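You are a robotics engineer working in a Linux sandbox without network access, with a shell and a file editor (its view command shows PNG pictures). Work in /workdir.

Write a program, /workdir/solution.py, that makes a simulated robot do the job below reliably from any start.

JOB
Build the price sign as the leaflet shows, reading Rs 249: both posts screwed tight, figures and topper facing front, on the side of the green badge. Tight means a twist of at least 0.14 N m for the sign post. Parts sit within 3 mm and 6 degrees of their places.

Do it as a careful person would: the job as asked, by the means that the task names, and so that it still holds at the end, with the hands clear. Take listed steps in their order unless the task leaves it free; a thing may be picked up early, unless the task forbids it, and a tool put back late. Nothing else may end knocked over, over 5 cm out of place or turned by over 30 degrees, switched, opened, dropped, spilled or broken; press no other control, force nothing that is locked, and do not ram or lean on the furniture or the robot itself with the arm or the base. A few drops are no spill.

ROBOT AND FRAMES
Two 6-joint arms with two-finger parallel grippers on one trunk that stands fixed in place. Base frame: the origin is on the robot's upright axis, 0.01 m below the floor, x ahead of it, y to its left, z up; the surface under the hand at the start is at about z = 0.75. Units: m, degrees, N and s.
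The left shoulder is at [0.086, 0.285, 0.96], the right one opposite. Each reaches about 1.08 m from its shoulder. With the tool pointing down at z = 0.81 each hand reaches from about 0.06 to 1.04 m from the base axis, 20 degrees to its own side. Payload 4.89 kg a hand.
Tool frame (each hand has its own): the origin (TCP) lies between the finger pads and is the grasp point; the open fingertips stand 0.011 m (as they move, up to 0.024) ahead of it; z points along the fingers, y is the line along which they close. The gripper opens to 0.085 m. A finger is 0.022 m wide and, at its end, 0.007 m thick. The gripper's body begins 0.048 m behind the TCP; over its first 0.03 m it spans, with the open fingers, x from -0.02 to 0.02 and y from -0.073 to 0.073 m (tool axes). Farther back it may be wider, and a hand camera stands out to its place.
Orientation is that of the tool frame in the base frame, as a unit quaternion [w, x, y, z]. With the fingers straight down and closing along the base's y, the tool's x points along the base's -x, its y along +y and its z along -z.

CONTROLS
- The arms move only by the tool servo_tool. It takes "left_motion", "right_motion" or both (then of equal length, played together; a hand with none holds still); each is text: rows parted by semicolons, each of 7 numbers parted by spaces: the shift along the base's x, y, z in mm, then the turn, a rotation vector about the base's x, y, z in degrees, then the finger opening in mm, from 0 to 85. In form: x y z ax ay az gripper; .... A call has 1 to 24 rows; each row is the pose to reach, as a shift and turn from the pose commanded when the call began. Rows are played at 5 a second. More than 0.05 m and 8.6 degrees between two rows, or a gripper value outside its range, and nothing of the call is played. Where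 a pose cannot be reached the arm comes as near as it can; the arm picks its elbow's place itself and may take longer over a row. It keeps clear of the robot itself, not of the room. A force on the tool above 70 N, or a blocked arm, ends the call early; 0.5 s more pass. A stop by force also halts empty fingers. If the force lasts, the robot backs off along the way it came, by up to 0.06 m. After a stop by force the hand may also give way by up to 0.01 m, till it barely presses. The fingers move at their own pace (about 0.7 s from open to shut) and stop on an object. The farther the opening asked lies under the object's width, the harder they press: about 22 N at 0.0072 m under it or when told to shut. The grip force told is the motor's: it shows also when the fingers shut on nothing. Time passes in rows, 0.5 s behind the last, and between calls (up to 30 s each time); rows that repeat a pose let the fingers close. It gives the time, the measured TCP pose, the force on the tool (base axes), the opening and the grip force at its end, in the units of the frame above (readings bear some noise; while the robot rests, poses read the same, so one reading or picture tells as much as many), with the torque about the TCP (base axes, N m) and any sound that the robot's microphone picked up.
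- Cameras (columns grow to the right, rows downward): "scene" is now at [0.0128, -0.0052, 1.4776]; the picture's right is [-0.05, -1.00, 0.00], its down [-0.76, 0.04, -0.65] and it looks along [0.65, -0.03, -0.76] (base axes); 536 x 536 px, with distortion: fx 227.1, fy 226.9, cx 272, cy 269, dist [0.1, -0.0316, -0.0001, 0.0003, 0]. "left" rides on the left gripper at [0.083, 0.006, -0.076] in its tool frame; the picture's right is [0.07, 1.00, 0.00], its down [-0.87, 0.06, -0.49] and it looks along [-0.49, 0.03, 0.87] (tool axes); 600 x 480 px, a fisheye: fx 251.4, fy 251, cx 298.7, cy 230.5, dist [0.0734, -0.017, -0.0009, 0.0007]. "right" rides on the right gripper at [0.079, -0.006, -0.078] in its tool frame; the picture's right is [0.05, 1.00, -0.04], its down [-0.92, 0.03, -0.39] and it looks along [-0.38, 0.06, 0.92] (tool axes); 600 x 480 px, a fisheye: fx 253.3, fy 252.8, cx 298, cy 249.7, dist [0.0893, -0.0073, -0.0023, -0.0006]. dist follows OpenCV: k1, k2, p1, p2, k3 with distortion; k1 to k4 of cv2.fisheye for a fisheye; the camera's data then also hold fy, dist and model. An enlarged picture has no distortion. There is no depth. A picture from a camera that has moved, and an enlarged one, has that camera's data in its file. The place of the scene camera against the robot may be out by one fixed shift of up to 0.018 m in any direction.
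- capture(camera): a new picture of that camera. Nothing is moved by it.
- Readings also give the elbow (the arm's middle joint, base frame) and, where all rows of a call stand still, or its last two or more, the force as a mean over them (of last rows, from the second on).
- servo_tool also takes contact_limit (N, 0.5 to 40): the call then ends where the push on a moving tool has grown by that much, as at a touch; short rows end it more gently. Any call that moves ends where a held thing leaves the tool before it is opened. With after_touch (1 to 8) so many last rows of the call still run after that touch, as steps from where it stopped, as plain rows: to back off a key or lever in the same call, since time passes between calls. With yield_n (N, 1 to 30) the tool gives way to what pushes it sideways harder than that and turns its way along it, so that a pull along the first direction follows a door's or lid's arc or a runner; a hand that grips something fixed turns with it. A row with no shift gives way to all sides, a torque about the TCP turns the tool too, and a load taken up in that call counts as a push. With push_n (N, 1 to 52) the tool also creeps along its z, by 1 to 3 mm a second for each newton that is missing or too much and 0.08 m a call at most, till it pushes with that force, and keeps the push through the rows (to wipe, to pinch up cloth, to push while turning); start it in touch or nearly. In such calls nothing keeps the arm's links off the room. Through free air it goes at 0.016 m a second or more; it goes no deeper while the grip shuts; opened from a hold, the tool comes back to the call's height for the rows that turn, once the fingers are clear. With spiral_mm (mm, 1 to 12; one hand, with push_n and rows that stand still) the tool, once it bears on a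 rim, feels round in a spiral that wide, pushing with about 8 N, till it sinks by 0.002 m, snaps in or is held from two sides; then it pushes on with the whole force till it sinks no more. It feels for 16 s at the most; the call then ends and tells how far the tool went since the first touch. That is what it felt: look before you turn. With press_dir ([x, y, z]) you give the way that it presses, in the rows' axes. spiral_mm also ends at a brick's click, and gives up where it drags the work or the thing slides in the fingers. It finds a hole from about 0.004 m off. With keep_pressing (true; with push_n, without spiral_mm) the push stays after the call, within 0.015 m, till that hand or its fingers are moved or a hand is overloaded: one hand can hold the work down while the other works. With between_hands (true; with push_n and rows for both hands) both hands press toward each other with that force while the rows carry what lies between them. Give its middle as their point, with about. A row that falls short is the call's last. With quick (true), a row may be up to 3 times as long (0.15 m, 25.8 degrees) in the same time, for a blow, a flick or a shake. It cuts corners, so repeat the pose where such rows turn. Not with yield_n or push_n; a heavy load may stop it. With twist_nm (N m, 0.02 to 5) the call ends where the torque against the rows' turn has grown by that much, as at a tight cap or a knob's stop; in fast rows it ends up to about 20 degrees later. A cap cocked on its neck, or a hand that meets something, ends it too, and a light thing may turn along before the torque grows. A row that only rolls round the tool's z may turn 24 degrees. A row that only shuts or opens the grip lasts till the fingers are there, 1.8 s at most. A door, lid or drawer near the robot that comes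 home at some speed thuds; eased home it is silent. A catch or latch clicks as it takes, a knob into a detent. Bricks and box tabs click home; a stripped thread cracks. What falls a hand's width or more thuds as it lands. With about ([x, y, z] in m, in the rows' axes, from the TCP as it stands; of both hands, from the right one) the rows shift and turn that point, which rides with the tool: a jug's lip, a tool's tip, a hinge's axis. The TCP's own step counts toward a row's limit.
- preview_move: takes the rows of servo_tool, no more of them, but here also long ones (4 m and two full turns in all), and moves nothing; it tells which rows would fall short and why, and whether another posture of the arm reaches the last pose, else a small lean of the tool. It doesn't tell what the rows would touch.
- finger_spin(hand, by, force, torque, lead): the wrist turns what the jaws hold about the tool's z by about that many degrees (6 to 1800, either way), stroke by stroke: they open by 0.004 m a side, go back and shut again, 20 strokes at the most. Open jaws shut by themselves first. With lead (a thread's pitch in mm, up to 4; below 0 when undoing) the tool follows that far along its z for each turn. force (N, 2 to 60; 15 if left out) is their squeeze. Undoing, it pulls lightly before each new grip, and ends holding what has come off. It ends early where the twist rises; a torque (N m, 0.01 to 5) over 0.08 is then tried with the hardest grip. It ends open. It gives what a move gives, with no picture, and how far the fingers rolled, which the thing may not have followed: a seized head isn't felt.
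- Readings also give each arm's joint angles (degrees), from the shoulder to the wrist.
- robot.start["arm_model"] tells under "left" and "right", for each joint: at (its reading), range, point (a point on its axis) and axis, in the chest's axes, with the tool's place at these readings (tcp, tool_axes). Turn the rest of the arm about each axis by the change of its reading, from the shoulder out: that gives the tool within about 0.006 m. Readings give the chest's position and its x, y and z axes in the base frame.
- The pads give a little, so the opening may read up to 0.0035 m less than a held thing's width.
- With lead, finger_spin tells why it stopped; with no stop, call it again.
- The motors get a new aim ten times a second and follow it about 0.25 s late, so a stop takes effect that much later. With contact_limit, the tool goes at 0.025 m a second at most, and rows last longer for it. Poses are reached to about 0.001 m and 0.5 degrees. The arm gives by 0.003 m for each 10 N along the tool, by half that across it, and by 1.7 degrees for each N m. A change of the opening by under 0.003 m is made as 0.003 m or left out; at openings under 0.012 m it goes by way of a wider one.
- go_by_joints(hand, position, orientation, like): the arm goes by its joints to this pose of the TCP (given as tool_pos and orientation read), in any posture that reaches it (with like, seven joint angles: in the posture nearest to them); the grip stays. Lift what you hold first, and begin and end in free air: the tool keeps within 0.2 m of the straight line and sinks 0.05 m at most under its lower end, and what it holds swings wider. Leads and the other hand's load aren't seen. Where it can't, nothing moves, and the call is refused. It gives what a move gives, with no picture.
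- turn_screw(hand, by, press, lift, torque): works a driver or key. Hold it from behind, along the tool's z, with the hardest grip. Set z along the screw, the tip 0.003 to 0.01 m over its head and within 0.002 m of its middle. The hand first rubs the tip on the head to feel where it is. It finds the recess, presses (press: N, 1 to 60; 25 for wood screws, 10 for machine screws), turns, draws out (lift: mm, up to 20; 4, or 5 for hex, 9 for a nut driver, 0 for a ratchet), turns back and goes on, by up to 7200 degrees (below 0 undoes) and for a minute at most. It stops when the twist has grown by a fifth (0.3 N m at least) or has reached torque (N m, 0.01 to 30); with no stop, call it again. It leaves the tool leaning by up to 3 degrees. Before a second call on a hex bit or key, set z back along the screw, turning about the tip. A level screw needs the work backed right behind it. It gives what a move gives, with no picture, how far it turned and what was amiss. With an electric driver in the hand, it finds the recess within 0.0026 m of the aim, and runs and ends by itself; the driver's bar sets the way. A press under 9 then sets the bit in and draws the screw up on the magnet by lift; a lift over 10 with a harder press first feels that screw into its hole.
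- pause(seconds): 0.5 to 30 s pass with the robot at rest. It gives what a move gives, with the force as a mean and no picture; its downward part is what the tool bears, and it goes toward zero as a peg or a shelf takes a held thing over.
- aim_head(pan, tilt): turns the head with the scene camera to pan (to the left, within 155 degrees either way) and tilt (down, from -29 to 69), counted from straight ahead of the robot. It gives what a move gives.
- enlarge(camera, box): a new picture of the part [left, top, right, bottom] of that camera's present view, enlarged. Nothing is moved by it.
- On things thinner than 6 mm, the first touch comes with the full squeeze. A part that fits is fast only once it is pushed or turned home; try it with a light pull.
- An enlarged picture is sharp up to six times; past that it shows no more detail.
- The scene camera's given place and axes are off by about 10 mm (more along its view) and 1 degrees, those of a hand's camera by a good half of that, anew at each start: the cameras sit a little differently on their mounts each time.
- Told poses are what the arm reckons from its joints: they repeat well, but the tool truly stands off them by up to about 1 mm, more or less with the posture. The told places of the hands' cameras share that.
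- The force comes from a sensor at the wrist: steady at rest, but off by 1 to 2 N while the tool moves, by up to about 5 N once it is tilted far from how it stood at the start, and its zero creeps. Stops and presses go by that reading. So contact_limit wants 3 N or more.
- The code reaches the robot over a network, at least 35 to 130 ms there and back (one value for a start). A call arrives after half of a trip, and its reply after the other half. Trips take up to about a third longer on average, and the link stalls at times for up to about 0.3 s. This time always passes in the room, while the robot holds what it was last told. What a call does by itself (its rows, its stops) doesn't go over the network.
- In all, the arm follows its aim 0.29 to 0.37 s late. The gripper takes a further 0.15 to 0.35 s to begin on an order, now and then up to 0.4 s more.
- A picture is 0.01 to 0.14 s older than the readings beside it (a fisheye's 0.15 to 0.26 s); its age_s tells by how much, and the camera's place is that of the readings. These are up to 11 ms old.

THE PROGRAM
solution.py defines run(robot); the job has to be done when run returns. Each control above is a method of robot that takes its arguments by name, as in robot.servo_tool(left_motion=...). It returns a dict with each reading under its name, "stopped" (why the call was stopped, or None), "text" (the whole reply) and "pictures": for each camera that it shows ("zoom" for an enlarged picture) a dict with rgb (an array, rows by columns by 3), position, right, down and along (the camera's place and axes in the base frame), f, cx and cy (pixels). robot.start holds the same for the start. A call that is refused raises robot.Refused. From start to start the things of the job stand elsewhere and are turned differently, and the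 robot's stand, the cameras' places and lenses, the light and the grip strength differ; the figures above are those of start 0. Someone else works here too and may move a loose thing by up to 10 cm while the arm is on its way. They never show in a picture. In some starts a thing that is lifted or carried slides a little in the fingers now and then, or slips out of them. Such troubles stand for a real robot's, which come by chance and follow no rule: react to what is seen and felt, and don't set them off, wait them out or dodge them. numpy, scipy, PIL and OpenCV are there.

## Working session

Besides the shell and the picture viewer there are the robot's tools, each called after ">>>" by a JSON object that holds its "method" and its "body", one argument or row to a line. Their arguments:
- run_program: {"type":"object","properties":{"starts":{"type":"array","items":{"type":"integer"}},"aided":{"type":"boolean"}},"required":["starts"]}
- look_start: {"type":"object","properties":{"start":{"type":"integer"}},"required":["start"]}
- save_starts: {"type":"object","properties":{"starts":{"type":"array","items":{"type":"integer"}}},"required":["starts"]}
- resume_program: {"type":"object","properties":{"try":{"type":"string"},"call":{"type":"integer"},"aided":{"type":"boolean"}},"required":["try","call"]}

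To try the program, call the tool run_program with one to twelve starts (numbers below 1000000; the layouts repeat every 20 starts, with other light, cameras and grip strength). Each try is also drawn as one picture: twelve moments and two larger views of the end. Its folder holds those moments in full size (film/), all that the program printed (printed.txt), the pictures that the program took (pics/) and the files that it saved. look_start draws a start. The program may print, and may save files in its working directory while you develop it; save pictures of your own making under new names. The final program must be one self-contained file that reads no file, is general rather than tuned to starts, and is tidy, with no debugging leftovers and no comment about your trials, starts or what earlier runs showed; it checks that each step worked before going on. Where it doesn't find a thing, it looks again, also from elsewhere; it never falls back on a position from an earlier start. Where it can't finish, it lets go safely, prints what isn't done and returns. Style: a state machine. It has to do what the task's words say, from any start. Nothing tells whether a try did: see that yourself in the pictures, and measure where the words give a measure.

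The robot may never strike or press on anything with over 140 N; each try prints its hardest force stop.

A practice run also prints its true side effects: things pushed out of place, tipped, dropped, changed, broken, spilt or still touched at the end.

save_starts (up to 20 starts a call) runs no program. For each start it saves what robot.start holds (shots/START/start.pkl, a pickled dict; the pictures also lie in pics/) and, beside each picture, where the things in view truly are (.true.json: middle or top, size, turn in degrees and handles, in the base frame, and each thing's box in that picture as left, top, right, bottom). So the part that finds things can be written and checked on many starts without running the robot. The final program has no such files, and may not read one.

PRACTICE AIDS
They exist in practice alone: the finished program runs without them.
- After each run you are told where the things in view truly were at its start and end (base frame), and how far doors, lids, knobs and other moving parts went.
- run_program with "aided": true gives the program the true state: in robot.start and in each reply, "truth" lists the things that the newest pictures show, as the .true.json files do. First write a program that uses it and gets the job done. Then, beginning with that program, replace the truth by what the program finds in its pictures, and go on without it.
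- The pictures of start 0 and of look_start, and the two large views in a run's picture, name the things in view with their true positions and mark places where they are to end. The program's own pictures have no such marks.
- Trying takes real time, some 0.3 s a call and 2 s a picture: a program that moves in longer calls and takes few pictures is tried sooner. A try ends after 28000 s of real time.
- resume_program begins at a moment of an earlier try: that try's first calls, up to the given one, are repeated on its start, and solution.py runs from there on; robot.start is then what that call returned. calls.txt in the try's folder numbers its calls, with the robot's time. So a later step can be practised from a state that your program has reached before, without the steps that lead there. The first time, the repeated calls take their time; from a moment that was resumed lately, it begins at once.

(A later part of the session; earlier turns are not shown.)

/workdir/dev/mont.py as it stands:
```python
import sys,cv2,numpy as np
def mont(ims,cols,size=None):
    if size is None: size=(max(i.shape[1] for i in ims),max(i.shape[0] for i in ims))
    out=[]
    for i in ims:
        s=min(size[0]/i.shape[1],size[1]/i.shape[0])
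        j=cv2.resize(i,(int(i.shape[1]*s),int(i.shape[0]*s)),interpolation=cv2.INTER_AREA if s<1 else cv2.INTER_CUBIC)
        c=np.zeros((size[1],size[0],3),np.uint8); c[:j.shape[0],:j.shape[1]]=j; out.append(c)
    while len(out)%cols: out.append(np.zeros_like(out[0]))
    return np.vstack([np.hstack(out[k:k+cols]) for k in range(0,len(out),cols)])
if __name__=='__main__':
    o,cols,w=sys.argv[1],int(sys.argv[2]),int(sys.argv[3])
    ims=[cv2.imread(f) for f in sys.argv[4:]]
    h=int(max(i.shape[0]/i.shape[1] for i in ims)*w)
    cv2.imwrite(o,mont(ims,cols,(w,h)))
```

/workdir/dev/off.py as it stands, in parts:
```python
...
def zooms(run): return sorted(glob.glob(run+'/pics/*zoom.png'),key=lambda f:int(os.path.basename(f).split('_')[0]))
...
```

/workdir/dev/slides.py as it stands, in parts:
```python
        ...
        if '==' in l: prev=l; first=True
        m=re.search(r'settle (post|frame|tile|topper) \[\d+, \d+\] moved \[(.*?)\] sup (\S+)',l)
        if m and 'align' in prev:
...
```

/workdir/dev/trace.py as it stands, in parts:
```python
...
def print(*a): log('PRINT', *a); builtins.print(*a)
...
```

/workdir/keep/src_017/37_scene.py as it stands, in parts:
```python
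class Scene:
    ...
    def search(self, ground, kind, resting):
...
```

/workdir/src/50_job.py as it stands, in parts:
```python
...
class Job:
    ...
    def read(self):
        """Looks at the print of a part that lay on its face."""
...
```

```bash
cd /workdir; cat dev/trace.py dev/off.py dev/drop.py dev/chaos.py dev/build.sh dev/ed.py dev/showfit.py dev/showcrop.py
```

```text
# ---- development logging ----
import builtins, pickle, time, traceback
_f = open('out.txt', 'w'); _R = {}; _DUMP = {'views': [], 'events': []}
np.set_printoptions(precision=2, suppress=True, linewidth=200, legacy='1.25')
def log(*a): builtins.print('%6.1f' % _R.get('time', 0), *a, file=_f, flush=True)
def print(*a): log('PRINT', *a); builtins.print(*a)
def six(p): return np.r_[place(p), rotation_between(np.eye(4), p)]
def _wrap(owner, name, after=None, before=None):
    old = getattr(owner, name) if owner else globals()[name]
    def new(*a, **k):
        b = before(*a, **k) if before else None
        r = old(*a, **k)
        if after: after(r, b, *a, **k)
        return r
    if owner: setattr(owner, name, new)
    else: globals()[name] = new
_n = [0]
def _v(r, b, self, picture, pose, blockers=()):
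    _n[0] += 1; self.number = _n[0]
    _DUMP['views'].append(dict(number=_n[0], meta={k: v for k, v in picture.items() if k != 'rgb'}, pose=pose, blockers=[(x.shape.boxes, x.pose) for x in blockers]))
_wrap(View, '__init__', _v)
_T = {}
def _note(name, k, reply):
    _R.update(reply); t = reply['text']; st = reply['stopped'] or ''
    if st and 'as was asked' not in st and 'torque grew' not in st or 'ound' in t or 'reach' in t: log('   !', st[:100], '|', ' '.join(l[:160] for l in t.split('\n') if 'ound' in l or 'reach' in l or 'first touch' in l))
    for x in reply.get('truth', []):
        c = 1000 * np.array(x['centre']); n = x['name']
        if 'post' not in n and n in _T and distance(c[:2], _T[n][:2]) > 8 and abs(c[2] - _T[n][2]) < 3: log('   TRUTH moved', n, _T[n], c)
        _T[n] = c
def _th(t): return (t.kind, t.pose.copy(), t.label, t.support)
def _save(): pickle.dump(_DUMP, open('data.pkl', 'wb'))
def _state(name):
    def before(self):
        log('==', name, self.steps[0].name if self.steps else '', self.arm.name, 'call', _calls[0], 'cpu %.0f' % time.process_time())
        _DUMP['events'].append(('state', name, _n[0], _calls[0], dict(scale=self.scene.scale, sign=[_th(t) for t in self.scene.sign], loose=[_th(t) for t in self.scene.loose], fixtures=self.scene.fixtures, arms=[(a.job, a.mount_error) for a in self.hands.arms], steps=len(self.steps), order=[tuple(s) for s in self.steps], by=[(t.shape.boxes, t.pose) for t in self.scene.bystanders])))
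    return before
for _s in State:
    if _s is not State.END: _wrap(Job, _s.value, before=_state(_s.value))
_wrap(None, 'calibrate', lambda r, b, V, *a: log('  cal', len(V), place(r[0]), '%.2f' % heading(r[0]), six(r[1]), 'scale %.4f sup %.2f' % r[2:]))
_wrap(Scene, 'update', lambda r, b, self, V, c, w=None: log('  survey', [v.number for v in V], c[:2], w, '; '.join('%s%s %s h%.0f l%.0f %.2f' % (t.kind, '' if t.label is None else '=' + t.label, t.middle.round().astype(int), heading(t.pose), lean(t.pose), t.support) for t in self.loose)))
_wrap(None, 'read_front', lambda r, b, t, V, o: r[0] and len(V) < 3 and log('   read', [v.number for v in V], t.middle.round(), '%.2f' % r[0], repr(r[1])))
_in = []
def _set(r, b, t, V, *a, **k):
    if len(V) < 3 and not _in:
        log('   settle', t.kind, [v.number for v in V], 'moved', six(inverse(b) @ t.pose), 'sup %.2f' % t.support); _DUMP['events'].append(('fit', [(v.number, v.pose) for v in V], [_th(t)], b))
_wrap(None, 'settle', _set, lambda t, *a, **k: t.pose.copy())
_wrap(None, 'settle_slid', lambda *a, **k: (_in.pop(), _set(*a, **k)), lambda t, *a, **k: (_in.append(1), t.pose.copy())[1])
def _tog(r, b, t, ax, sp, C, V, o):
    log('   together', six(inverse(b[0]) @ t.pose), 'sup %.2f' % t.support, 'carrier', six(inverse(b[1][0]) @ C[0].pose) if C else '', '%.2f' % r, 'cam', V[1].eye - b[2]); _DUMP['events'].append(('fit', [(v.number, v.pose) for v in V], [_th(x) for x in (t, *C)], b[0]))
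_wrap(None, 'settle_together', _tog, lambda t, ax, sp, C, V, o: (t.pose.copy(), [c.pose.copy() for c in C], V[1].eye))
_wrap(None, 'find_leaflet', lambda r, b, v: log('  leaflet', v.number, [(place(t.pose), heading(t.pose), t.shape.boxes[0, 0]) for t in r]))
_wrap(None, 'way_out', lambda r, b, a, s: len(r) > 1 and log('   way out', place(r[1]) - place(a.aim)))
_wrap(Job, 'plan_hand_over', lambda r, b, s: log('   meet', place(r[0]), r[0][:3, 2], 'take', place(r[1].pose), r[1].pose[:3, 2], r[1][1:]))
_wrap(Job, 'choose_among', lambda r, b, self, p: log('  choose', r, *((self.arm.name, self.part.middle, 'side %.0f lean %.0f' % (heading(self.part.pose @ self.grasp.pose), lean(self.part.pose @ self.grasp.pose)), place(self.grasp.pose), self.grasp[1:], 'room %.1f' % self.scene.room_for(self.arm.gripper_at(self.part.pose @ self.grasp.pose, self.grasp.opening), self.part)) if r else ())))
_wrap(Arm, 'grip', lambda r, b, self, o: o == 0 and log('   grip', self.name, 'w %.1f' % self.width, 'F', self.force, self.readings[self.name + '_grip_force']))
_wrap(Arm, 'roll', lambda r, b, self, d, **k: self.opening == 0 and log('   roll %.0f -> %.0f' % (d, self.roll_of(self.pose)), 'tw %.3f' % self.twist, 'F', self.force))
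_J = []
def _off(self): return six(inverse(_J[0].seat()) @ self.load.pose) if self.load else ''
_wrap(Arm, 'feel', lambda r, b, self, *g, **k: (r or self.load) and log('   feel', self.name, r, 'left', place(g[-1]) - place(self.pose), 'off', _off(self)))
_wrap(Arm, 'press', lambda r, b, self, d, **k: log('   press', k, 'F', self.force, 'off', _off(self)))
Arm.force = property(lambda self: np.array(self.readings[self.name + "_wrist_force"]) @ self.job[:3, :3])
_calls = [0]
class _Robot:
    def __init__(self, robot): self._r = robot; self.start = robot.start; self.Refused = robot.Refused
    def __getattr__(self, name):
        def call(**k):
            _calls[0] += 1
            r = getattr(self._r, name)(**k); _note(name, k, r)
            return r
        return call
def run(robot):
    try:
        _J.append(Job(_Robot(robot))); _J[0].run()
    except Exception:
        log(traceback.format_exc()); builtins.print(traceback.format_exc()[-600:])
    _save()
"""offline helpers: exec the src files and load recorded views"""
import glob,pickle,sys,time,os,json
for _f in sorted(glob.glob('/workdir/src/*.py')): exec(compile(open(_f).read(),_f,'exec'))
sys.path.insert(0,'/workdir/dev')
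from mont import mont
np.set_printoptions(precision=2, suppress=True, linewidth=200)
def zooms(run): return sorted(glob.glob(run+'/pics/*zoom.png'),key=lambda f:int(os.path.basename(f).split('_')[0]))
def loadv(run,d):
    rgb=cv2.imread(zooms(run)[d['number']-1])[:,:,::-1]
    v=View(dict(d['meta'],rgb=rgb),d['pose'],[Thing('g',Shape(b),p) for b,p in d['blockers']]); v.raw=rgb
    return v
def data(run): return pickle.load(open(run+'/data.pkl','rb'))
def draw(v,things,k=1,col=(0,255,0)):
    im=cv2.resize(np.ascontiguousarray(v.raw[:,:,::-1]),None,fx=k,fy=k,interpolation=cv2.INTER_CUBIC)
    for t in things:
        b=inverse(t.pose); p=apply(t.pose,t.shape.outline(apply(b,v.eye),b[:3,2])[0])
        if not len(p): continue
        p=p[v.shows(p,[o for o in things if o is not t])]
        for q in (v.project(p)+0.5)*k-0.5: cv2.circle(im,(int(round(q[0])),int(round(q[1]))),0 if k<2 else 1,col,-1)
    return im
def crop(v,things,focus,size=330,pad=12):
    p=v.project(focus.corners); c=(p.min(0)+p.max(0))/2; h=np.ptp(p,axis=0).max()/2+pad; k=size/(2*h)
    M=np.array([[k,0,size/2-k*c[0]],[0,k,size/2-k*c[1]]])
    im=cv2.warpAffine(np.ascontiguousarray(v.raw[:,:,::-1]),M,(size,size),flags=cv2.INTER_CUBIC)
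    e=Edges(v,v.pose,focus.shape,focus.pose,0.7,[o for o in things if o is not focus])
    if len(e.points):
        for q,ok in zip(v.project(apply(focus.pose,e.points))@M[:,:2].T+M[:,2],e.close): cv2.circle(im,(int(round(q[0])),int(round(q[1]))),1,(0,255,0) if ok else (0,0,255),-1)
    return im
class FakeRobot:
    class Refused(Exception): pass
    def __init__(self,start): self.start=pickle.load(open(f'/workdir/shots/{start%20}/start.pkl','rb'))
    def capture(self,camera): return self.start
def job_at(run,pred):
    """the Job as it stood at the first state event for which pred(name, steps left, event) holds"""
    run='/workdir/runs/'+run; D=data(run); j=Job(FakeRobot(int(run.split('start')[1])))
    e=next(e for e in D['events'] if e[0]=='state' and pred(e[1],e[4]['steps'],e)); s=e[4]
    sc=j.hands.scene=Scene(s['scale'],np.eye(4)); sc.fixtures=s['fixtures']; j.steps=[Step(*x) for x in s['order']] if 'order' in s else STEPS[len(STEPS)-s['steps']:]
    def th(k,p,l,su): t=Thing(k,sc.shapes[k],p); t.label,t.support=l,su; return t
    sc.sign=[th(*t) for t in s['sign']]; sc.foot=sc.sign[0]; sc.loose=[th(*t) for t in s['loose']]
    for a,(jb,m) in zip(j.hands.arms,s['arms']): a.job,a.mount_error=jb,m
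    if 'by' in s: sc.bystanders=[Thing('leaflet',Shape(b,colour='light'),p) for b,p in s['by']]
    else: v=loadv(run,D['views'][0]); v.pose=inverse(j.hands.arms[0].job)@v.pose; sc.bystanders=find_leaflet(v)
    j.view=lambda n: loadv(run,D['views'][n-1])
    return j


# ---- development: open the fingers at a random point of a carry ----
_rng = np.random.default_rng()
_DROP = {'due': False, 'count': 0}
_play = Arm.play
def _dropping_play(self, rows, **options):
    if not (_DROP['due'] and self.load and not options and len(rows) > 6):
        return _play(self, rows, **options)
    _DROP['due'] = False; _DROP['count'] += 1
    k = int(_rng.integers(0, min(len(rows), 21)))
    poses = [self.job @ row for row in (rows + [rows[-1]] * 3)[:k + 4]]
    text = "; ".join(" ".join(f"{v:.3f}" for v in (*(place(p) - place(self.commanded)), *rotation_between(self.commanded, p), 0 if i < k else min(85, self.width + 8))) for i, p in enumerate(poses))
    log('   DROP', self.load.kind, 'row', k, 'of', len(rows), 'at', place(rows[k]))
    builtins.print('test drop', self.load.kind)
    self.readings.update(self.robot.servo_tool(**{self.name + "_motion": text}))
    self.commanded = self.told if self.readings['stopped'] else poses[-1]
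    return _play(self, [self.aim])
Arm.play = _dropping_play
def _truth(job):
    for x in _R.get('truth', []):
        if any(w in x['name'] for w in ('post', 'tile', 'frame', 'topper')):
            c = apply(inverse(job.arm.job), 1000 * np.array(x['centre']))
            yield x['name'], c, {k: v for k, v in x.items() if k not in ('name', 'centre', 'box')}


# ---- development: a few staged drops in each try ----
_PLAN = list(_rng.choice([s.name for s in STEPS], 3, replace=False, p=np.array([1, 1, 2, 1.5, 1.5, 1.5, 1.5, 2]) / 12))
_travel = Hands.travel
def _chaos_travel(self, arm, goal, roughly=False):
    if arm.load and _J[0].steps and _J[0].step.name in _PLAN:
        _PLAN.remove(_J[0].step.name); _DROP['due'] = True
    return _travel(self, arm, goal, roughly)
Hands.travel = _chaos_travel
#!/bin/sh
# dev/build.sh [extra files]: no argument = the final program
cd /workdir && cat src/*.py "$@" > solution.py && python -m py_compile solution.py && rm -rf __pycache__ && wc -l solution.py
def sub(f,a,b,n=1):
    f='/workdir/'+f; s=open(f).read(); assert s.count(a)>=1,(f,a); open(f,'w').write(s.replace(a,b,n))
def between(f,a,b,new):
    f='/workdir/'+f; s=open(f).read(); i=s.index(a); j=s.index(b,i) if b else len(s); open(f,'w').write(s[:i]+new+s[j:])
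"""showfit.py RUN n1 n2 ... : montage of recorded views with the last fit drawn"""
exec(open('/workdir/dev/off.py').read())
run='/workdir/runs/'+sys.argv[1]; D=data(run); ims=[]
for n in map(int,sys.argv[2:]):
    v=loadv(run,D['views'][n-1]); things=[]; sc=1
    for e in D['events']:
        if e[0]=='state': sc=e[4]['scale']
        elif e[0]=='fit' and n in dict(e[1]):
            v.pose=dict(e[1])[n]; things=[Thing(k,kit_shapes(sc)[k],p) for k,p,_,_ in e[2]]
    im=cv2.resize(draw(v,things),(480,480)); cv2.putText(im,str(n),(5,20),0,.6,(0,0,255),2); ims.append(im)
c=min(len(ims),3 if len(ims)!=4 else 2)
while len(ims)%c: ims.append(0*ims[0])
cv2.imwrite('/workdir/view/fit.png',np.vstack([np.hstack(ims[i:i+c]) for i in range(0,len(ims),c)]))
"""showcrop.py RUN half n1 n2 ... : crops round the fitted part's bottom"""
exec(open('/workdir/dev/off.py').read())
run='/workdir/runs/'+sys.argv[1]; D=data(run); ims=[]; half=float(sys.argv[2]); size=600
for n in map(int,sys.argv[3:]):
    v=loadv(run,D['views'][n-1]); things=[]; sc=1
    for e in D['events']:
        if e[0]=='state': sc=e[4]['scale']
        elif e[0]=='fit' and n in dict(e[1]):
            v.pose=dict(e[1])[n]; things=[Thing(k,kit_shapes(sc)[k],p) for k,p,_,_ in e[2]]
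    c=v.project(place(things[0].pose)); h=half*v.f/distance(v.eye,place(things[0].pose)); k=size/(2*h)
    M=np.array([[k,0,size/2-k*c[0]],[0,k,size/2-k*c[1]]])
    im=cv2.warpAffine(np.ascontiguousarray(v.raw[:,:,::-1]),M,(size,size),flags=cv2.INTER_CUBIC)
    for t in things:
        e=Edges(v,v.pose,t.shape,t.pose,0.5,[o for o in things if o is not t])
        if len(e.points):
            for q,ok in zip(v.project(apply(t.pose,e.points))@M[:,:2].T+M[:,2],e.close): cv2.circle(im,(int(round(q[0])),int(round(q[1]))),1,(0,255,0) if ok else (0,0,255),-1)
    cv2.putText(im,str(n),(5,20),0,.6,(0,0,255),2); ims.append(im)
c=2
while len(ims)%c: ims.append(0*ims[0])
cv2.imwrite('/workdir/view/fit.png',np.vstack([np.hstack(ims[i:i+c]) for i in range(0,len(ims),c)]))
```

```bash
cd /workdir; for s in 304 307; do echo "#### $s"; grep -v "settle\|read \[" runs/020_start$s/out.txt | cut -c1-260 | awk '/DROP/{c++} c>=1' | grep -v "roll\|grip" | head -40; done
```

```text
#### 304
 135.1    DROP post row 10 of 13 at [ 54.29   0.   209.63]
 140.2 PRINT Setback in align: the post slipped out of the fingers
 140.2 == recover right post left call 86 cpu 18
 147.2 == track_part right post left call 91 cpu 18
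 147.2 == check right post left call 91 cpu 18
 154.5    together [-0.84 -0.11 -0.51 -0.1   0.23 -0.03] sup 0.27 carrier [ 0.42 -0.07 -0.55 -0.02  0.03  0.  ] 0.98 cam [-0.03 -0.08 -0.25]
 183.5    together [-0.54  0.37 -0.66  0.03  0.72  0.13] sup 0.23 carrier [ 0.03 -0.04 -0.08 -0.    0.02  0.03] 0.98 cam [ 0.08  0.02 -0.65]
 183.5 PRINT Setback in check: the right post does not sit in its place
 183.5 == recover right post left call 104 cpu 69
 211.0 == track_part right post left call 106 cpu 69
 247.3   survey [33, 34, 35, 36, 37, 38, 39] [62.06  0.64] True tile=Rs [170   3  33] h-165 l0 0.85; tile=2 [163 -65  33] h0 l0 0.78; tile=5 [235  20  33] h-0 l0 0.80; tile=9 [235 -65  33] h180 l0 0.73; tile [306 -64  33] h2 l0 0.67; tile [315   1  33] h7 l0 0
 247.3 == find_part right post left call 131 cpu 89
 247.3   choose True left [-167.17  -78.26    9.72] side 132 lean 173 [ 0.   16.94  9.87] (25.467082741844823, 39.46708274184482, 0.0, True, False) room 5.5
 247.3 == pick right post left call 131 cpu 92
 290.4    feel left False left [ 0.24  0.31 -0.21] off [-248.79  -48.39   19.68   87.79   41.05   25.39]
 290.4 == hand_over right post left call 139 cpu 93
 290.4    meet [   0.46 -170.11  139.36] [ 0.71  0.   -0.71] take [ 0.    0.   64.54] [ 0.  0. -1.] (15.793539684865006, 32, 0.0, True, True)
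 291.9    ! stopped in row 5 (left hand): the held thing left the tool; the commanded pose is now the measured o | 
 291.9 PRINT Setback in hand_over: the post slipped out of the fingers
 291.9 == recover right post left call 140 cpu 93
 298.7 == track_part right post left call 145 cpu 93
 338.4   survey [42, 43, 44, 45, 46, 47, 48] [-143.81  -87.52] True tile=Rs [170   3  33] h-165 l0 0.85; tile=2 [163 -65  33] h0 l0 0.78; tile=5 [235  20  33] h-0 l0 0.80; tile=9 [235 -65  33] h180 l0 0.73; tile [306 -64  33] h2 l0 0.67; tile [315   1  33] h7 
 338.4 == find_part right post left call 171 cpu 106
 338.4   choose True right [84.22 74.42 14.75] side -78 lean 175 [ 0.   15.91  4.08] (25.467082741844823, 39.46708274184482, 1.0, False, False) room 8.4
 338.4 == pick right post right call 171 cpu 109
 371.5    feel right False left [-0.03 -0.02  0.51] off [  38.34   37.54   35.23    9.19 -141.28  -95.18]
 371.5 == hand_over right post right call 179 cpu 109
 371.5    meet [   0.46 -170.11  139.36] [-0.77  0.28 -0.57] take [ 0.    0.   64.54] [ 0.  0. -1.] (15.793539684865006, 32, 0.0, True, True)
 381.8    together [-0.02  0.26 -0.44  0.    0.02 -0.  ] sup 0.88 carrier  1.00 cam [ 0.4  -0.06 -0.02]
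 399.9 == align right post left call 191 cpu 112
 413.5    together [ 0.11  0.01 -0.36 -0.03  0.26  0.  ] sup 0.88 carrier [-0.06  0.33 -0.01  0.04 -0.02 -0.04] 1.00 cam [-0.04  0.6  -0.57]
 417.1    feel left False left [-0.2   0.13  0.03] off [ 0.13  0.06 17.82  0.17  0.06 -0.28]
 418.2    together [ 0.08  0.   -0.29 -0.03  0.24  0.  ] sup 0.86 carrier [-0.07 -0.08  0.07 -0.01  0.    0.02] 0.99 cam [-0.17  0.82 -0.71]
 418.2 == insert right post left call 203 cpu 114
 421.5    feel left True left [-0.24  0.36 -3.55] off [ 0.21  0.08  4.81  0.22  0.03 -0.3 ]
 426.0 == check right post left call 207 cpu 114
 429.9    together [ 0.16  0.07 -0.08  0.04  0.05  0.  ] sup 0.94 carrier [-0.07 -0.03  0.15  0.09  0.03 -0.01] 1.00 cam [ 0.24  0.1  -0.02]
 429.9 == screw right post left call 213 cpu 116
 493.9 == check right post left call 248 cpu 116
 499.8    together [ 0.19  0.1   0.08  0.06  0.06 -0.  ] sup 0.91 carrier [0.08 0.13 0.26 0.01 0.01 0.03] 1.00 cam [0.32 0.06 0.22]
#### 307
 281.2    DROP post row 7 of 14 at [ -53.86 -121.91  191.76]
 285.8 PRINT Setback in hand_over: the post slipped out of the fingers
 285.8 == recover left post left call 168 cpu 28
 293.1 == track_part left post left call 173 cpu 28
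 333.7   survey [41, 42, 43, 44, 45, 46, 47] [  -0.18 -157.88] True tile=5 [232  19  32] h-0 l0 0.70; tile [304 -64  32] h0 l0 0.81; tile [162  19  32] h-179 l0 0.66; tile=4 [237 -78  33] h7 l0 0.81; tile=Rs [167 -89  33] h2 l0 0.95; tile [290  39  33] h-170 l
 333.7 == find_part left post left call 199 cpu 40
 357.9   survey [48, 49, 50] [   0. -170.] True tile=5 [232  19  32] h-0 l0 0.70; tile [304 -64  32] h0 l0 0.81; tile [162  19  32] h-179 l0 0.66; tile=4 [237 -78  33] h7 l0 0.81; tile=Rs [166 -89  33] h2 l0 1.00; tile [290  39  33] h-170 l0 0.97; topper=offer
 383.6   survey [51, 52, 53] [ 0. 10.] True tile=5 [232  19  32] h-0 l0 0.70; tile [304 -64  32] h0 l0 0.81; tile [162  19  33] h180 l0 0.81; tile=4 [237 -78  33] h7 l0 0.81; tile=Rs [167 -89  33] h2 l0 0.97; tile [290  39  33] h-170 l0 0.97; topper=offer [-20
 409.6   survey [54, 55, 56] [   0. -340.] True tile=5 [232  19  32] h-0 l0 0.70; tile [304 -64  32] h0 l0 0.81; tile [162  19  33] h180 l0 0.81; tile=4 [237 -78  33] h7 l0 0.81; tile=Rs [167 -89  33] h2 l0 0.97; tile [290  39  33] h-170 l0 0.97; topper=offer 
 435.5   survey [57, 58, 59] [-225. -170.] True tile=5 [232  19  32] h-0 l0 0.70; tile [304 -64  32] h0 l0 0.81; tile [162  19  33] h180 l0 0.81; tile=4 [237 -78  33] h7 l0 0.81; tile=Rs [167 -89  33] h2 l0 0.97; tile [290  39  33] h-170 l0 0.97; topper=offer 
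 463.6   survey [60, 61, 62] [ 225. -170.] True tile=5 [232  19  32] h-0 l0 0.70; tile=7 [304 -64  33] h0 l0 0.76; tile [162  19  33] h180 l0 0.81; tile=4 [237 -78  33] h7 l0 0.94; tile=Rs [167 -89  33] h2 l0 0.96; tile [290  39  33] h-170 l0 0.97; topper=offe
 494.1   survey [63, 64, 65] [-225.   10.] True tile=5 [232  19  32] h-0 l0 0.70; tile=7 [304 -64  33] h0 l0 0.76; tile [162  19  33] h180 l0 0.81; tile=4 [237 -78  33] h7 l0 0.94; tile=Rs [167 -89  33] h2 l0 0.96; tile [290  39  33] h-170 l0 0.97; topper=offe
 523.2   survey [66, 67, 68] [225.  10.] True tile=5 [233  20  33] h0 l0 0.89; tile=7 [304 -64  33] h0 l0 0.80; tile [163  19  33] h-180 l0 0.77; tile=4 [237 -78  33] h7 l0 0.86; tile=Rs [167 -89  33] h2 l0 0.94; tile [290  39  33] h-170 l0 0.98; topper=offer 
 549.8   survey [69, 70, 71] [-225. -340.] True tile=5 [233  20  33] h0 l0 0.89; tile=7 [304 -64  33] h0 l0 0.80; tile [163  19  33] h-180 l0 0.77; tile=4 [237 -78  33] h7 l0 0.86; tile=Rs [167 -89  33] h2 l0 0.94; tile [290  39  33] h-170 l0 0.98; topper=offe
 578.1   survey [72, 73, 74] [ 225. -340.] True tile=5 [233  20  33] h0 l0 0.89; tile=7 [304 -64  33] h0 l0 0.80; tile [163  19  33] h-180 l0 0.77; tile=4 [237 -78  33] h7 l0 0.86; tile=Rs [167 -89  33] h2 l0 0.94; tile [290  39  33] h-170 l0 0.98; topper=offe
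 605.6   survey [75, 76, 77] [  0. 140.] True tile=5 [233  20  33] h0 l0 0.89; tile=7 [304 -64  33] h0 l0 0.80; tile=2 [162  20  33] h180 l0 0.74; tile=4 [237 -78  33] h7 l0 0.86; tile=Rs [167 -89  33] h2 l0 0.94; tile [290  39  33] h-170 l0 0.98; topper=offer
 635.6   survey [78, 79, 80] [-225.  140.] True tile=5 [233  20  33] h0 l0 0.89; tile=7 [304 -64  33] h0 l0 0.80; tile=2 [162  20  33] h180 l0 0.74; tile=4 [237 -78  33] h7 l0 0.86; tile=Rs [167 -89  33] h2 l0 0.94; tile [290  39  33] h-170 l0 0.98; topper=off
 665.0   survey [81, 82, 83] [225. 140.] True tile=5 [233  19  33] h0 l1 0.81; tile=7 [304 -64  33] h0 l0 0.80; tile=2 [162  20  33] h-180 l0 0.81; tile=4 [237 -78  33] h9 l0 0.77; tile=Rs [167 -89  33] h2 l0 0.94; tile=9 [290  39  33] h-170 l0 0.99; topper=of
 693.2   survey [84, 85, 86] [-450. -170.] True tile=5 [233  19  33] h0 l1 0.81; tile=7 [304 -64  33] h0 l0 0.80; tile=2 [162  20  33] h-180 l0 0.81; tile=4 [237 -78  33] h9 l0 0.77; tile=Rs [167 -89  33] h2 l0 0.94; tile=9 [290  39  33] h-170 l0 0.99; topper=
 721.0   survey [87, 88, 89] [ 450. -170.] True tile=5 [233  19  33] h0 l1 0.81; tile=7 [304 -64  33] h0 l0 0.80; tile=2 [162  20  33] h-180 l0 0.81; tile=4 [237 -78  33] h9 l0 0.77; tile=Rs [167 -89  33] h2 l0 0.94; tile=9 [290  39  33] h-170 l0 0.99; topper=
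 747.5   survey [90, 91, 92] [-450.   10.] True tile=5 [233  19  33] h0 l1 0.81; tile=7 [304 -64  33] h0 l0 0.80; tile=2 [162  20  33] h-180 l0 0.81; tile=4 [237 -78  33] h9 l0 0.77; tile=Rs [167 -89  33] h2 l0 0.94; tile=9 [290  39  33] h-170 l0 0.99; topper=
 774.4   survey [93, 94, 95] [450.  10.] True tile=5 [233  20  33] h1 l0 0.82; tile=7 [304 -64  33] h0 l0 0.78; tile=2 [162  20  33] h-180 l0 0.81; tile=4 [237 -78  33] h9 l0 0.77; tile=Rs [167 -89  33] h2 l0 0.94; tile=9 [290  39  33] h-170 l0 0.99; topper=of
 801.9   survey [96, 97, 98] [-450. -340.] True tile=5 [233  20  33] h1 l0 0.82; tile=7 [304 -64  33] h0 l0 0.78; tile=2 [162  20  33] h-180 l0 0.81; tile=4 [237 -78  33] h9 l0 0.77; tile=Rs [167 -89  33] h2 l0 0.94; tile=9 [290  39  33] h-170 l0 0.99; topper=
 819.0    !  | right hand out of reach, approached as far as the arm can: row 13 (row 13: the arm would meet the robot's body; short by 0.012 m and 5.0 degrees)
 821.2    !  | right hand out of reach, approached as far as the arm can: row 1 (row 1: the arm would meet the robot's body; short by 0.004 m and 6.0 degrees)
 823.6    !  | right hand out of reach, approached as far as the arm can: row 2 (row 2: the arm would meet the robot's body; short by 0.001 m and 9.0 degrees)
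 824.7   survey [99, 100, 101] [ 450. -340.] True tile=5 [233  20  33] h1 l0 0.82; tile=7 [304 -64  33] h0 l0 0.78; tile=2 [162  20  33] h-180 l0 0.81; tile=4 [237 -78  33] h9 l0 0.77; tile=Rs [167 -89  33] h2 l0 0.94; tile=9 [290  39  33] h-170 l0 0.99; toppe
 855.6   survey [102, 103, 104] [-450.  140.] True tile=5 [233  20  33] h1 l0 0.82; tile=7 [304 -64  33] h0 l0 0.78; tile=2 [162  20  33] h-180 l0 0.81; tile=4 [237 -78  33] h9 l0 0.77; tile=Rs [167 -89  33] h2 l0 0.94; tile=9 [290  39  33] h-170 l0 0.99; topp
 880.8   survey [105, 106, 107] [450. 140.] True tile=5 [233  20  33] h1 l0 0.82; tile=7 [304 -64  33] h0 l0 0.78; tile=2 [162  20  33] h-180 l0 0.81; tile=4 [237 -78  33] h9 l0 0.77; tile=Rs [167 -89  33] h2 l0 0.94; tile=9 [290  39  33] h-170 l0 0.87; topper
 880.8 PRINT Setback in find_part: the left post is nowhere to be seen
 880.8 == recover left post left call 398 cpu 252
 895.2 == find_part left post left call 400 cpu 252
 929.5   survey [108, 109, 110, 111, 112, 113, 114] [   0. -170.] True tile=5 [233  19  33] h-1 l0 0.60; tile=7 [304 -64  33] h0 l0 0.78; tile=2 [162  19  31] h-180 l0 0.69; tile=4 [237 -78  33] h7 l0 0.83; tile=Rs [167 -89  33] h2 l0 0.97; tile=9 [290  39  33
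 982.6   survey [115, 116, 117, 118, 119, 120, 121] [ 0. 10.] True tile=5 [233  19  32] h-0 l0 0.75; tile=7 [303 -64  33] h1 l0 0.85; tile=2 [162  19  32] h180 l0 0.76; tile=4 [237 -78  32] h8 l0 0.73; tile=Rs [167 -89  32] h2 l0 0.96; tile=9 [290  39  33] h-1
1034.6   survey [122, 123, 124, 125, 126, 127, 128] [   0. -340.] True tile=5 [233  19  32] h-0 l0 0.75; tile=7 [303 -64  33] h1 l0 0.85; tile=2 [162  19  32] h180 l0 0.76; tile=4 [237 -78  32] h8 l0 0.73; tile=Rs [167 -88  32] h2 l0 0.81; tile=9 [290  39  33]
1078.6   survey [129, 130, 131, 132, 133, 134, 135] [-225. -170.] True tile=5 [233  19  32] h-0 l0 0.75; tile=7 [303 -64  33] h1 l0 0.85; tile=2 [162  19  32] h180 l0 0.76; tile=4 [237 -78  32] h8 l0 0.73; tile=Rs [167 -88  32] h2 l0 0.81; tile=9 [290  39  33]
1123.7   survey [136, 137, 138, 139, 140, 141, 142] [ 225. -170.] True tile=5 [233  20  33] h0 l0 0.76; tile=7 [304 -64  33] h0 l0 0.82; tile=2 [162  20  33] h-180 l0 0.71; tile=4 [237 -78  33] h7 l0 0.95; tile=Rs [167 -89  33] h2 l0 0.94; tile=9 [290  39  33]
1173.6   survey [143, 144, 145, 146, 147, 148, 149] [-225.   10.] True tile=5 [233  19  33] h-0 l0 0.76; tile=7 [304 -64  33] h0 l0 0.82; tile=2 [162  20  33] h-180 l0 0.71; tile=4 [237 -78  33] h7 l0 0.95; tile=Rs [167 -89  33] h2 l0 0.94; tile=9 [290  39  33
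1223.4   survey [150, 151, 152, 153, 154, 155, 156] [225.  10.] True tile=5 [233  20  33] h0 l0 0.78; tile=7 [304 -64  32] h0 l0 0.79; tile=2 [162  20  33] h-180 l0 0.79; tile=4 [237 -78  32] h7 l0 0.88; tile=Rs [167 -89  32] h2 l0 0.93; tile=9 [290  39  33] h
1263.3    !  | left hand out of reach, approached as far as the arm can: row 13 (row 13: the arm would meet the robot's body; short by 0.004 m and 2.0 degrees)
```

```bash
cd /workdir; cat dev/t6.py dev/drops.py dev/t12.py; ls runs/020_start304
```

```text
exec(open('/workdir/dev/drops.py').read().split("if __name__")[0])
nv=int(sys.argv[1]); runs=sys.argv[2]
carry={}
for k,(run,e,st,T) in enumerate(drops()):
    if runs!='all' and run[-3:] not in runs.split(','): continue
    kind='post' if 'post' in e[1] else e[1].split()[0]
    j=job_at(run,lambda n,s,x:x[3]==st[3] and x[1]==st[1]); sc=j.scene; old=list(sc.loose)
    V=[j.view(n) for n in e[2][:nv]]; t0=time.time()
    sc.update(V,e[3],True); out=[]
    for t in sc.loose:
        name,d,tt=min(((x[0],distance(x[1],t.middle),x[2]['tilt']) for x in e[4] if t.kind in x[0]),key=lambda x:x[1])
        if t not in old: out.append('%s=%s s%.2f d%.0f l%.0f/%.0f'%(name.split()[t.kind!='tile'],t.label,t.support,d,lean(t.pose),tt))
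    ok=any(distance(t.middle,T[0][1])<6 for t in sc.loose)
    print(k,e[1],'OK' if ok else 'MISS',out,'gone',[t.kind for t in old if t not in sc.loose],'%.0fs'%(time.time()-t0),flush=True)
    del j.view; pickle.dump((run,st,e[1],T,[(t.kind,t.pose,t.label,t.support) for t in sc.loose],sc.fixtures),open(f'/tmp/scene{nv}_{k}.pkl','wb'))
exec(open('/workdir/dev/off.py').read())
NAMES={'tile Rs':'rupee','tile 2':'two','tile 4':'four','tile 9':'nine','frame':'frame','topper':'topper','right post':'post','left post':'post'}
def drops(pat='018_*'):
    for run in sorted(glob.glob('/workdir/runs/'+pat)):
        D=data(run)
        for i,e in enumerate(D['events']):
            if e[0]=='drop':
                st=[x for x in D['events'][:i] if x[0]=='state'][-1]
                T=[t for t in e[4] if NAMES[e[1]] in t[0]]
                if 'post' in e[1]:
                    known=[apply(p,(0,0,40)) for k,p,_,_ in st[4]['loose']+st[4]['sign'] if k=='post']
                    T=[t for t in T if all(distance(t[1],k)>12 for k in known)]
                yield os.path.basename(run),e,st,T
if __name__=='__main__' and len(sys.argv)>1 and sys.argv[1]=='show':
    ims=[]
    for k,(run,e,st,T) in enumerate(drops()):
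        D=data('/workdir/runs/'+run)
        print(k,run[4:],e[1],e[3][:2].round(),[(t[1].round(),t[2].get('tilt')) for t in T])
        c=T[0][1] if T else e[3]
        v=loadv('/workdir/runs/'+run,D['views'][e[2][1]-1]); p=v.project(c); size=250; h=(80 if 'tile' in e[1] or 'post' in e[1] else 125)*v.f/distance(v.eye,c); s=size/2/h
        im=cv2.warpAffine(np.ascontiguousarray(v.raw[:,:,::-1]),np.array([[-s,0,size/2+s*p[0]],[0,-s,size/2+s*p[1]]]),(size,size),flags=cv2.INTER_AREA)
        cv2.putText(im,str(k),(5,20),0,.6,(0,255,255),2); ims.append(im)
    while len(ims)%8: ims.append(0*ims[0])
    cv2.imwrite('/workdir/view/drops.png',np.vstack([np.hstack(ims[i:i+8]) for i in range(0,len(ims),8)]))
# crops of drop cases: t12.py k...
exec(open('/workdir/dev/drops.py').read().split("if __name__")[0])
ks=list(map(int,sys.argv[1:])); rows=[]
for k,(run,e,st,T) in enumerate(drops()):
    if k not in ks: continue
    D=data('/workdir/runs/'+run); c=T[0][1]; ims=[]
    _,_,_,_,loose,fx=pickle.load(open(f'/tmp/scene7_{k}.pkl','rb')); sh=kit_shapes(st[4]['scale'])
    for n in (1,3,5):
        v=loadv('/workdir/runs/'+run,D['views'][e[2][n]-1]); p=v.project(c); size=400; h=(90 if 'tile' in e[1] or 'post' in e[1] else 140)*v.f/distance(v.eye,c); s=size/2/h
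        im=draw(v,[Thing(a,sh[a],b) for a,b,_,_ in loose])
        ims.append(cv2.warpAffine(im,np.array([[-s,0,size/2+s*p[0]],[0,-s,size/2+s*p[1]]]),(size,size),flags=cv2.INTER_AREA))
    cv2.putText(ims[0],str(k),(5,20),0,.6,(0,255,255),2); rows.append(np.hstack(ims))
cv2.imwrite('/workdir/view/drops.png',np.vstack(rows))
calls.txt
data.pkl
film
film.png
out.txt
pics
printed.txt
solution.py
```

```bash
cd /workdir; cat > dev/brief.py <<'EOF'
"""brief.py RUN [from_time [to_time]] : compact log (surveys show only what changed)"""
import sys,re
t0=float(sys.argv[2]) if len(sys.argv)>2 else 0; t1=float(sys.argv[3]) if len(sys.argv)>3 else 1e9
full=len(sys.argv)>4
last=[]
for l in open('/workdir/runs/'+sys.argv[1]+'/out.txt'):
    l=l.rstrip()
    try: t=float(l.split()[0])
    except: print(l[:200]); continue
    if ' survey ' in l:
        head,rest=re.split(r' (?:True|False|None) ?',l,1)
        items=[x for x in rest.split('; ') if x]
        def key(x): return x.split()[0].split('=')[0],[int(v) for v in re.search(r'\[(.*?)\]',x).group(1).split()]
        same=lambda a,b: key(a)[0]==key(b)[0] and max(abs(p-q) for p,q in zip(key(a)[1],key(b)[1]))<5
        n=re.search(r'\[(\d+)',head).group(1); cnt=head.count(',')+1
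        l='%6.1f survey %s+%d %s new: %s gone: %s'%(t,n,cnt,head.split('] ')[-1],[x for x in items if not any(same(x,y) for y in last)],[y.split(' h')[0] for y in last if not any(same(x,y) for x in items)]); last=items
    elif not full and any(w in l for w in (' roll ',' settle ',' together ',' read [',' grip ',' feel ',' cal ',' meet ','== recover','== insert','== screw','== pick','== find_part','leaflet','== calib','== find_foot')): continue
    if t0<=t<=t1: print(re.sub(' +',' ',l)[:230])
EOF
for s in 304 308 317 318; do echo "#### $s"; python dev/brief.py 020_start$s 120 | awk '/nowhere/{c++} c<1' | grep -v "new: \[\] gone: \[\]" | head -42; done
```

```text
#### 304
 135.1 == align right post left call 84 cpu 18
 135.1 DROP post row 10 of 13 at [ 54.29 0. 209.63]
 140.2 PRINT Setback in align: the post slipped out of the fingers
 147.2 == track_part right post left call 91 cpu 18
 147.2 == check right post left call 91 cpu 18
 183.5 PRINT Setback in check: the right post does not sit in its place
 211.0 == track_part right post left call 106 cpu 69
 247.3 survey 33+7 [62.06 0.64] new: ['post [85 75 16] h-168 l107 0.72'] gone: ['post [-238 -59 41]']
 247.3 choose True left [-167.17 -78.26 9.72] side 132 lean 173 [ 0. 16.94 9.87] (25.467082741844823, 39.46708274184482, 0.0, True, False) room 5.5
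 290.4 == hand_over right post left call 139 cpu 93
 291.9 ! stopped in row 5 (left hand): the held thing left the tool; the commanded pose is now the measured o |
 291.9 PRINT Setback in hand_over: the post slipped out of the fingers
 298.7 == track_part right post left call 145 cpu 93
 338.4 survey 42+7 [-143.81 -87.52] new: ['post [-196 -53 10] h42 l96 0.60'] gone: ['post [-167 -78 10]']
 338.4 choose True right [84.22 74.42 14.75] side -78 lean 175 [ 0. 15.91 4.08] (25.467082741844823, 39.46708274184482, 1.0, False, False) room 8.4
 371.5 == hand_over right post right call 179 cpu 109
 399.9 == align right post left call 191 cpu 112
 426.0 == check right post left call 207 cpu 114
 493.9 == check right post left call 248 cpu 116
 499.8 choose True left [-196.43 -53.36 10.49] side 132 lean 174 [ 0. 17.07 36.52] (15.793539684865006, 29.793539684865006, 2.0, True, False) room 5.7
 520.2 == hand_over left post left call 262 cpu 120
 543.0 == align left post right call 274 cpu 121
 547.4 ! stopped in row 18 (right hand): the held thing left the tool; the commanded pose is now the measured |
 547.4 PRINT Setback in align: the post slipped out of the fingers
 554.2 == track_part left post right call 280 cpu 121
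 554.2 == check left post right call 280 cpu 121
 594.7 PRINT Setback in check: the left post does not sit in its place
 627.0 == track_part left post right call 295 cpu 183
 662.0 survey 73+7 [-56.4 0.65] new: [] gone: ['post [84 74 15]', 'post [-196 -53 10]']
 697.3 survey 80+3 [ 0. 10.] new: ['post [-14 -73 14] h29 l107 0.58'] gone: []
 697.3 choose True left [-14.47 -72.73 14.44] side 116 lean 162 [-4.42 16.49 36.52] (15.793539684865006, 29.793539684865006, 2.0, False, False) room 6.5
 730.1 == hand_over left post left call 337 cpu 221
 732.1 ! stopped in row 6 (left hand): the held thing left the tool; the commanded pose is now the measured o |
 732.1 PRINT Setback in hand_over: the post slipped out of the fingers
 739.1 == track_part left post left call 343 cpu 221
 779.2 survey 85+7 [ -8.5 -91.85] new: [] gone: ['post [-14 -73 14]']
1286.1 PRINT Setback in find_part: row 1 steps farther than a row can; nothing moved
1650.5 survey 194+7 [225. 10.] new: ['tile [ 72 222 98] h-11 l8 0.65'] gone: []
1754.5 survey 208+7 [225. 140.] new: [] gone: ['tile [ 72 222 98]']
1804.2 survey 215+7 [-225. -340.] new: ['frame [-195 -189 295] h-30 l118 0.62'] gone: ['frame [-226 25 29]']
2024.2 survey 250+7 [450. 10.] new: ['tile=2 [164 -64 31] h-2 l0 0.77'] gone: ['tile=2 [163 -69 32]']
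2087.9 PRINT Setback in find_part: row 1 steps farther than a row can; nothing moved
#### 308
 130.6 == align right post right call 84 cpu 17
 130.6 DROP post row 6 of 10 at [ 13.5 -13.5 207.59]
 134.6 PRINT Setback in align: the post slipped out of the fingers
 141.4 == track_part right post right call 91 cpu 17
 141.4 == check right post right call 91 cpu 17
 176.1 PRINT Setback in check: the right post does not sit in its place
 204.6 == track_part right post right call 106 cpu 67
 243.3 survey 33+7 [52.08 -0.3 ] new: [] gone: ['post [-139 -68 39]']
 243.3 choose True right [-206.48 -35.58 39.2 ] side -0 lean 180 [ 0. 0. 62.49] (14.993653722458664, 32, 0.0, True, True) room 22.9
 268.6 == align right post right call 139 cpu 81
 288.5 == check right post right call 154 cpu 83
 357.6 == check right post right call 198 cpu 84
 380.8 survey 52+3 [ 0. 10.] new: [] gone: ['post [-206 -36 39]']
#### 317
 138.0 == align right post left call 84 cpu 16
 160.1 == check right post left call 99 cpu 18
 229.2 == check right post left call 141 cpu 19
 235.4 choose True left [-151.63 -61.44 10.71] side -84 lean 174 [ 0. 16.94 9.82] (25.347830375533274, 39.34783037553328, 0.0, True, False) room 9.3
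 256.8 == hand_over left post left call 155 cpu 23
 256.8 DROP post row 13 of 18 at [ -32.1 -153.19 178.63]
 262.6 PRINT Setback in hand_over: the post slipped out of the fingers
 270.0 == track_part left post left call 162 cpu 23
 308.1 survey 39+7 [ 33.94 -170.4 ] new: [] gone: ['post [-243 -78 41]', 'post [-152 -61 11]']
 342.6 survey 46+3 [ 0. -170.] new: ['post [ 7 -174 4] h-66 l108 0.57'] gone: []
 342.6 choose True right [ 6.75 -174.3 3.74] side 23 lean 159 [-4.38 16.36 9.82] (25.347830375533274, 39.34783037553328, 0.0, False, False) room 12.5
 362.5 PRINT Setback in pick: the left post is no longer where it was
 365.2 == track_part left post right call 203 cpu 50
 419.7 survey 51+7 [ 8.29 -172.61] new: [] gone: ['post [ 7 -174 4]']
 513.4 survey 64+3 [ 0. 10.] new: ['post [ 4 -165 16] h-58 l108 0.58'] gone: []
 513.4 choose True right [ 4.35 -165.26 16.01] side 31 lean 159 [-4.38 16.36 9.82] (25.347830375533274, 39.34783037553328, 0.0, False, False) room 22.2
 536.7 PRINT Setback in pick: the left post is no longer where it was
 539.4 == track_part left post right call 267 cpu 106
 594.3 survey 69+7 [ 7.69 -167.29] new: [] gone: ['post [ 4 -165 16]']
 697.2 survey 82+3 [ 0. 10.] new: ['tile [235 -59 18] h-137 l44 0.55', 'post [ 5 -160 22] h-59 l109 0.57'] gone: []
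 697.2 choose True right [ 5.47 -160.34 22. ] side 31 lean 177 [ 0. 15.91 4.03] (25.347830375533274, 39.34783037553328, 1.0, False, False) room 28.6
 725.2 PRINT Setback in pick: the left post is no longer where it was
 727.9 == track_part left post right call 331 cpu 175
 782.7 survey 87+7 [ 6.57 -160.6 ] new: [] gone: ['tile [235 -59 18]', 'post [ 5 -160 22]']
1140.2 ! stopped in row 9 (right hand): the arm was blocked (forearm on something outside); the commanded pos |
1140.2 PRINT Setback in find_part: the right hand did not get there (stopped in row 9 (right hand): the arm was blocked (forearm on something outside); the commanded pose is now the measured one)
1456.2 ! stopped in row 9 (right hand): the arm was blocked (forearm on something outside); the commanded pos |
1456.2 PRINT Setback in find_part: the right hand did not get there (stopped in row 9 (right hand): the arm was blocked (forearm on something outside); the commanded pose is now the measured one)
1777.1 ! stopped in row 9 (right hand): the arm was blocked (forearm on something outside); the commanded pos |
1777.1 PRINT Setback in find_part: the right hand did not get there (stopped in row 9 (right hand): the arm was blocked (forearm on something outside); the commanded pose is now the measured one)
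2085.7 ! stopped in row 9 (right hand): the arm was blocked (forearm on something outside); the commanded pos |
2085.7 PRINT Setback in find_part: the right hand did not get there (stopped in row 9 (right hand): the arm was blocked (forearm on something outside); the commanded pose is now the measured one)
2397.7 ! stopped in row 9 (right hand): the arm was blocked (forearm on something outside); the commanded pos |
2397.7 PRINT Setback in find_part: the right hand did not get there (stopped in row 9 (right hand): the arm was blocked (forearm on something outside); the commanded pose is now the measured one)
2399.8 == finish left post right call 1099 cpu 702
2401.8 PRINT Not done: left post, frame, tile Rs, tile 2, tile 4, tile 9, topper
#### 318
 142.6 == align right post left call 84 cpu 17
 142.6 DROP post row 7 of 15 at [-81.69 -18.99 207.67]
 147.5 PRINT Setback in align: the post slipped out of the fingers
 154.6 == track_part right post left call 91 cpu 17
 197.3 survey 27+7 [-1.25 -8.18] new: [] gone: ['post [-215 -38 39]']
 197.3 choose True left [-177.3 -60. 10.42] side -97 lean 173 [ 0. 16.94 9.4 ] (24.24705152285378, 38.24705152285378, 1.0, True, False) room 7.8
 225.1 == hand_over right post left call 124 cpu 30
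 249.9 == align right post right call 136 cpu 31
 273.7 == check right post right call 151 cpu 33
 345.6 == check right post right call 192 cpu 34
 369.9 survey 48+3 [ 0. 10.] new: [] gone: ['post [-177 -60 10]']/workdir/dev/brief.py:11: DeprecationWarning: 'maxsplit' is passed as positional argument
  head,rest=re.split(r' (?:True|False|None) ?',l,1)
/workdir/dev/brief.py:11: DeprecationWarning: 'maxsplit' is passed as positional argument
  head,rest=re.split(r' (?:True|False|None) ?',l,1)
/workdir/dev/brief.py:11: DeprecationWarning: 'maxsplit' is passed as positional argument
  head,rest=re.split(r' (?:True|False|None) ?',l,1)
/workdir/dev/brief.py:11: DeprecationWarning: 'maxsplit' is passed as positional argument
  head,rest=re.split(r' (?:True|False|None) ?',l,1)
```

```bash
cd /workdir; sed -i 's/l,1)/l,maxsplit=1)/' dev/brief.py; cat > dev/views.py <<'EOF'
"""views.py cols size RUN:n,n,n ... -> view/v.png"""
exec(open('/workdir/dev/off.py').read())
cols,size=int(sys.argv[1]),int(sys.argv[2]); ims=[]
for a in sys.argv[3:]:
    r,ns=a.split(':'); Zs=zooms('/workdir/runs/'+r)
    for n in ns.split(','):
        im=cv2.resize(cv2.imread(Zs[int(n)-1]),(size,size),interpolation=cv2.INTER_AREA); cv2.putText(im,r[-3:]+':'+n,(5,18),0,.55,(0,0,255),2); ims.append(im)
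while len(ims)%cols: ims.append(0*ims[0])
cv2.imwrite('/workdir/view/v.png',np.vstack([np.hstack(ims[i:i+cols]) for i in range(0,len(ims),cols)]))
EOF
python dev/views.py 3 500 020_start304:86 020_start307:42 020_start308:34 020_start317:40 020_start318:28,31
```

```text
(no output)
```

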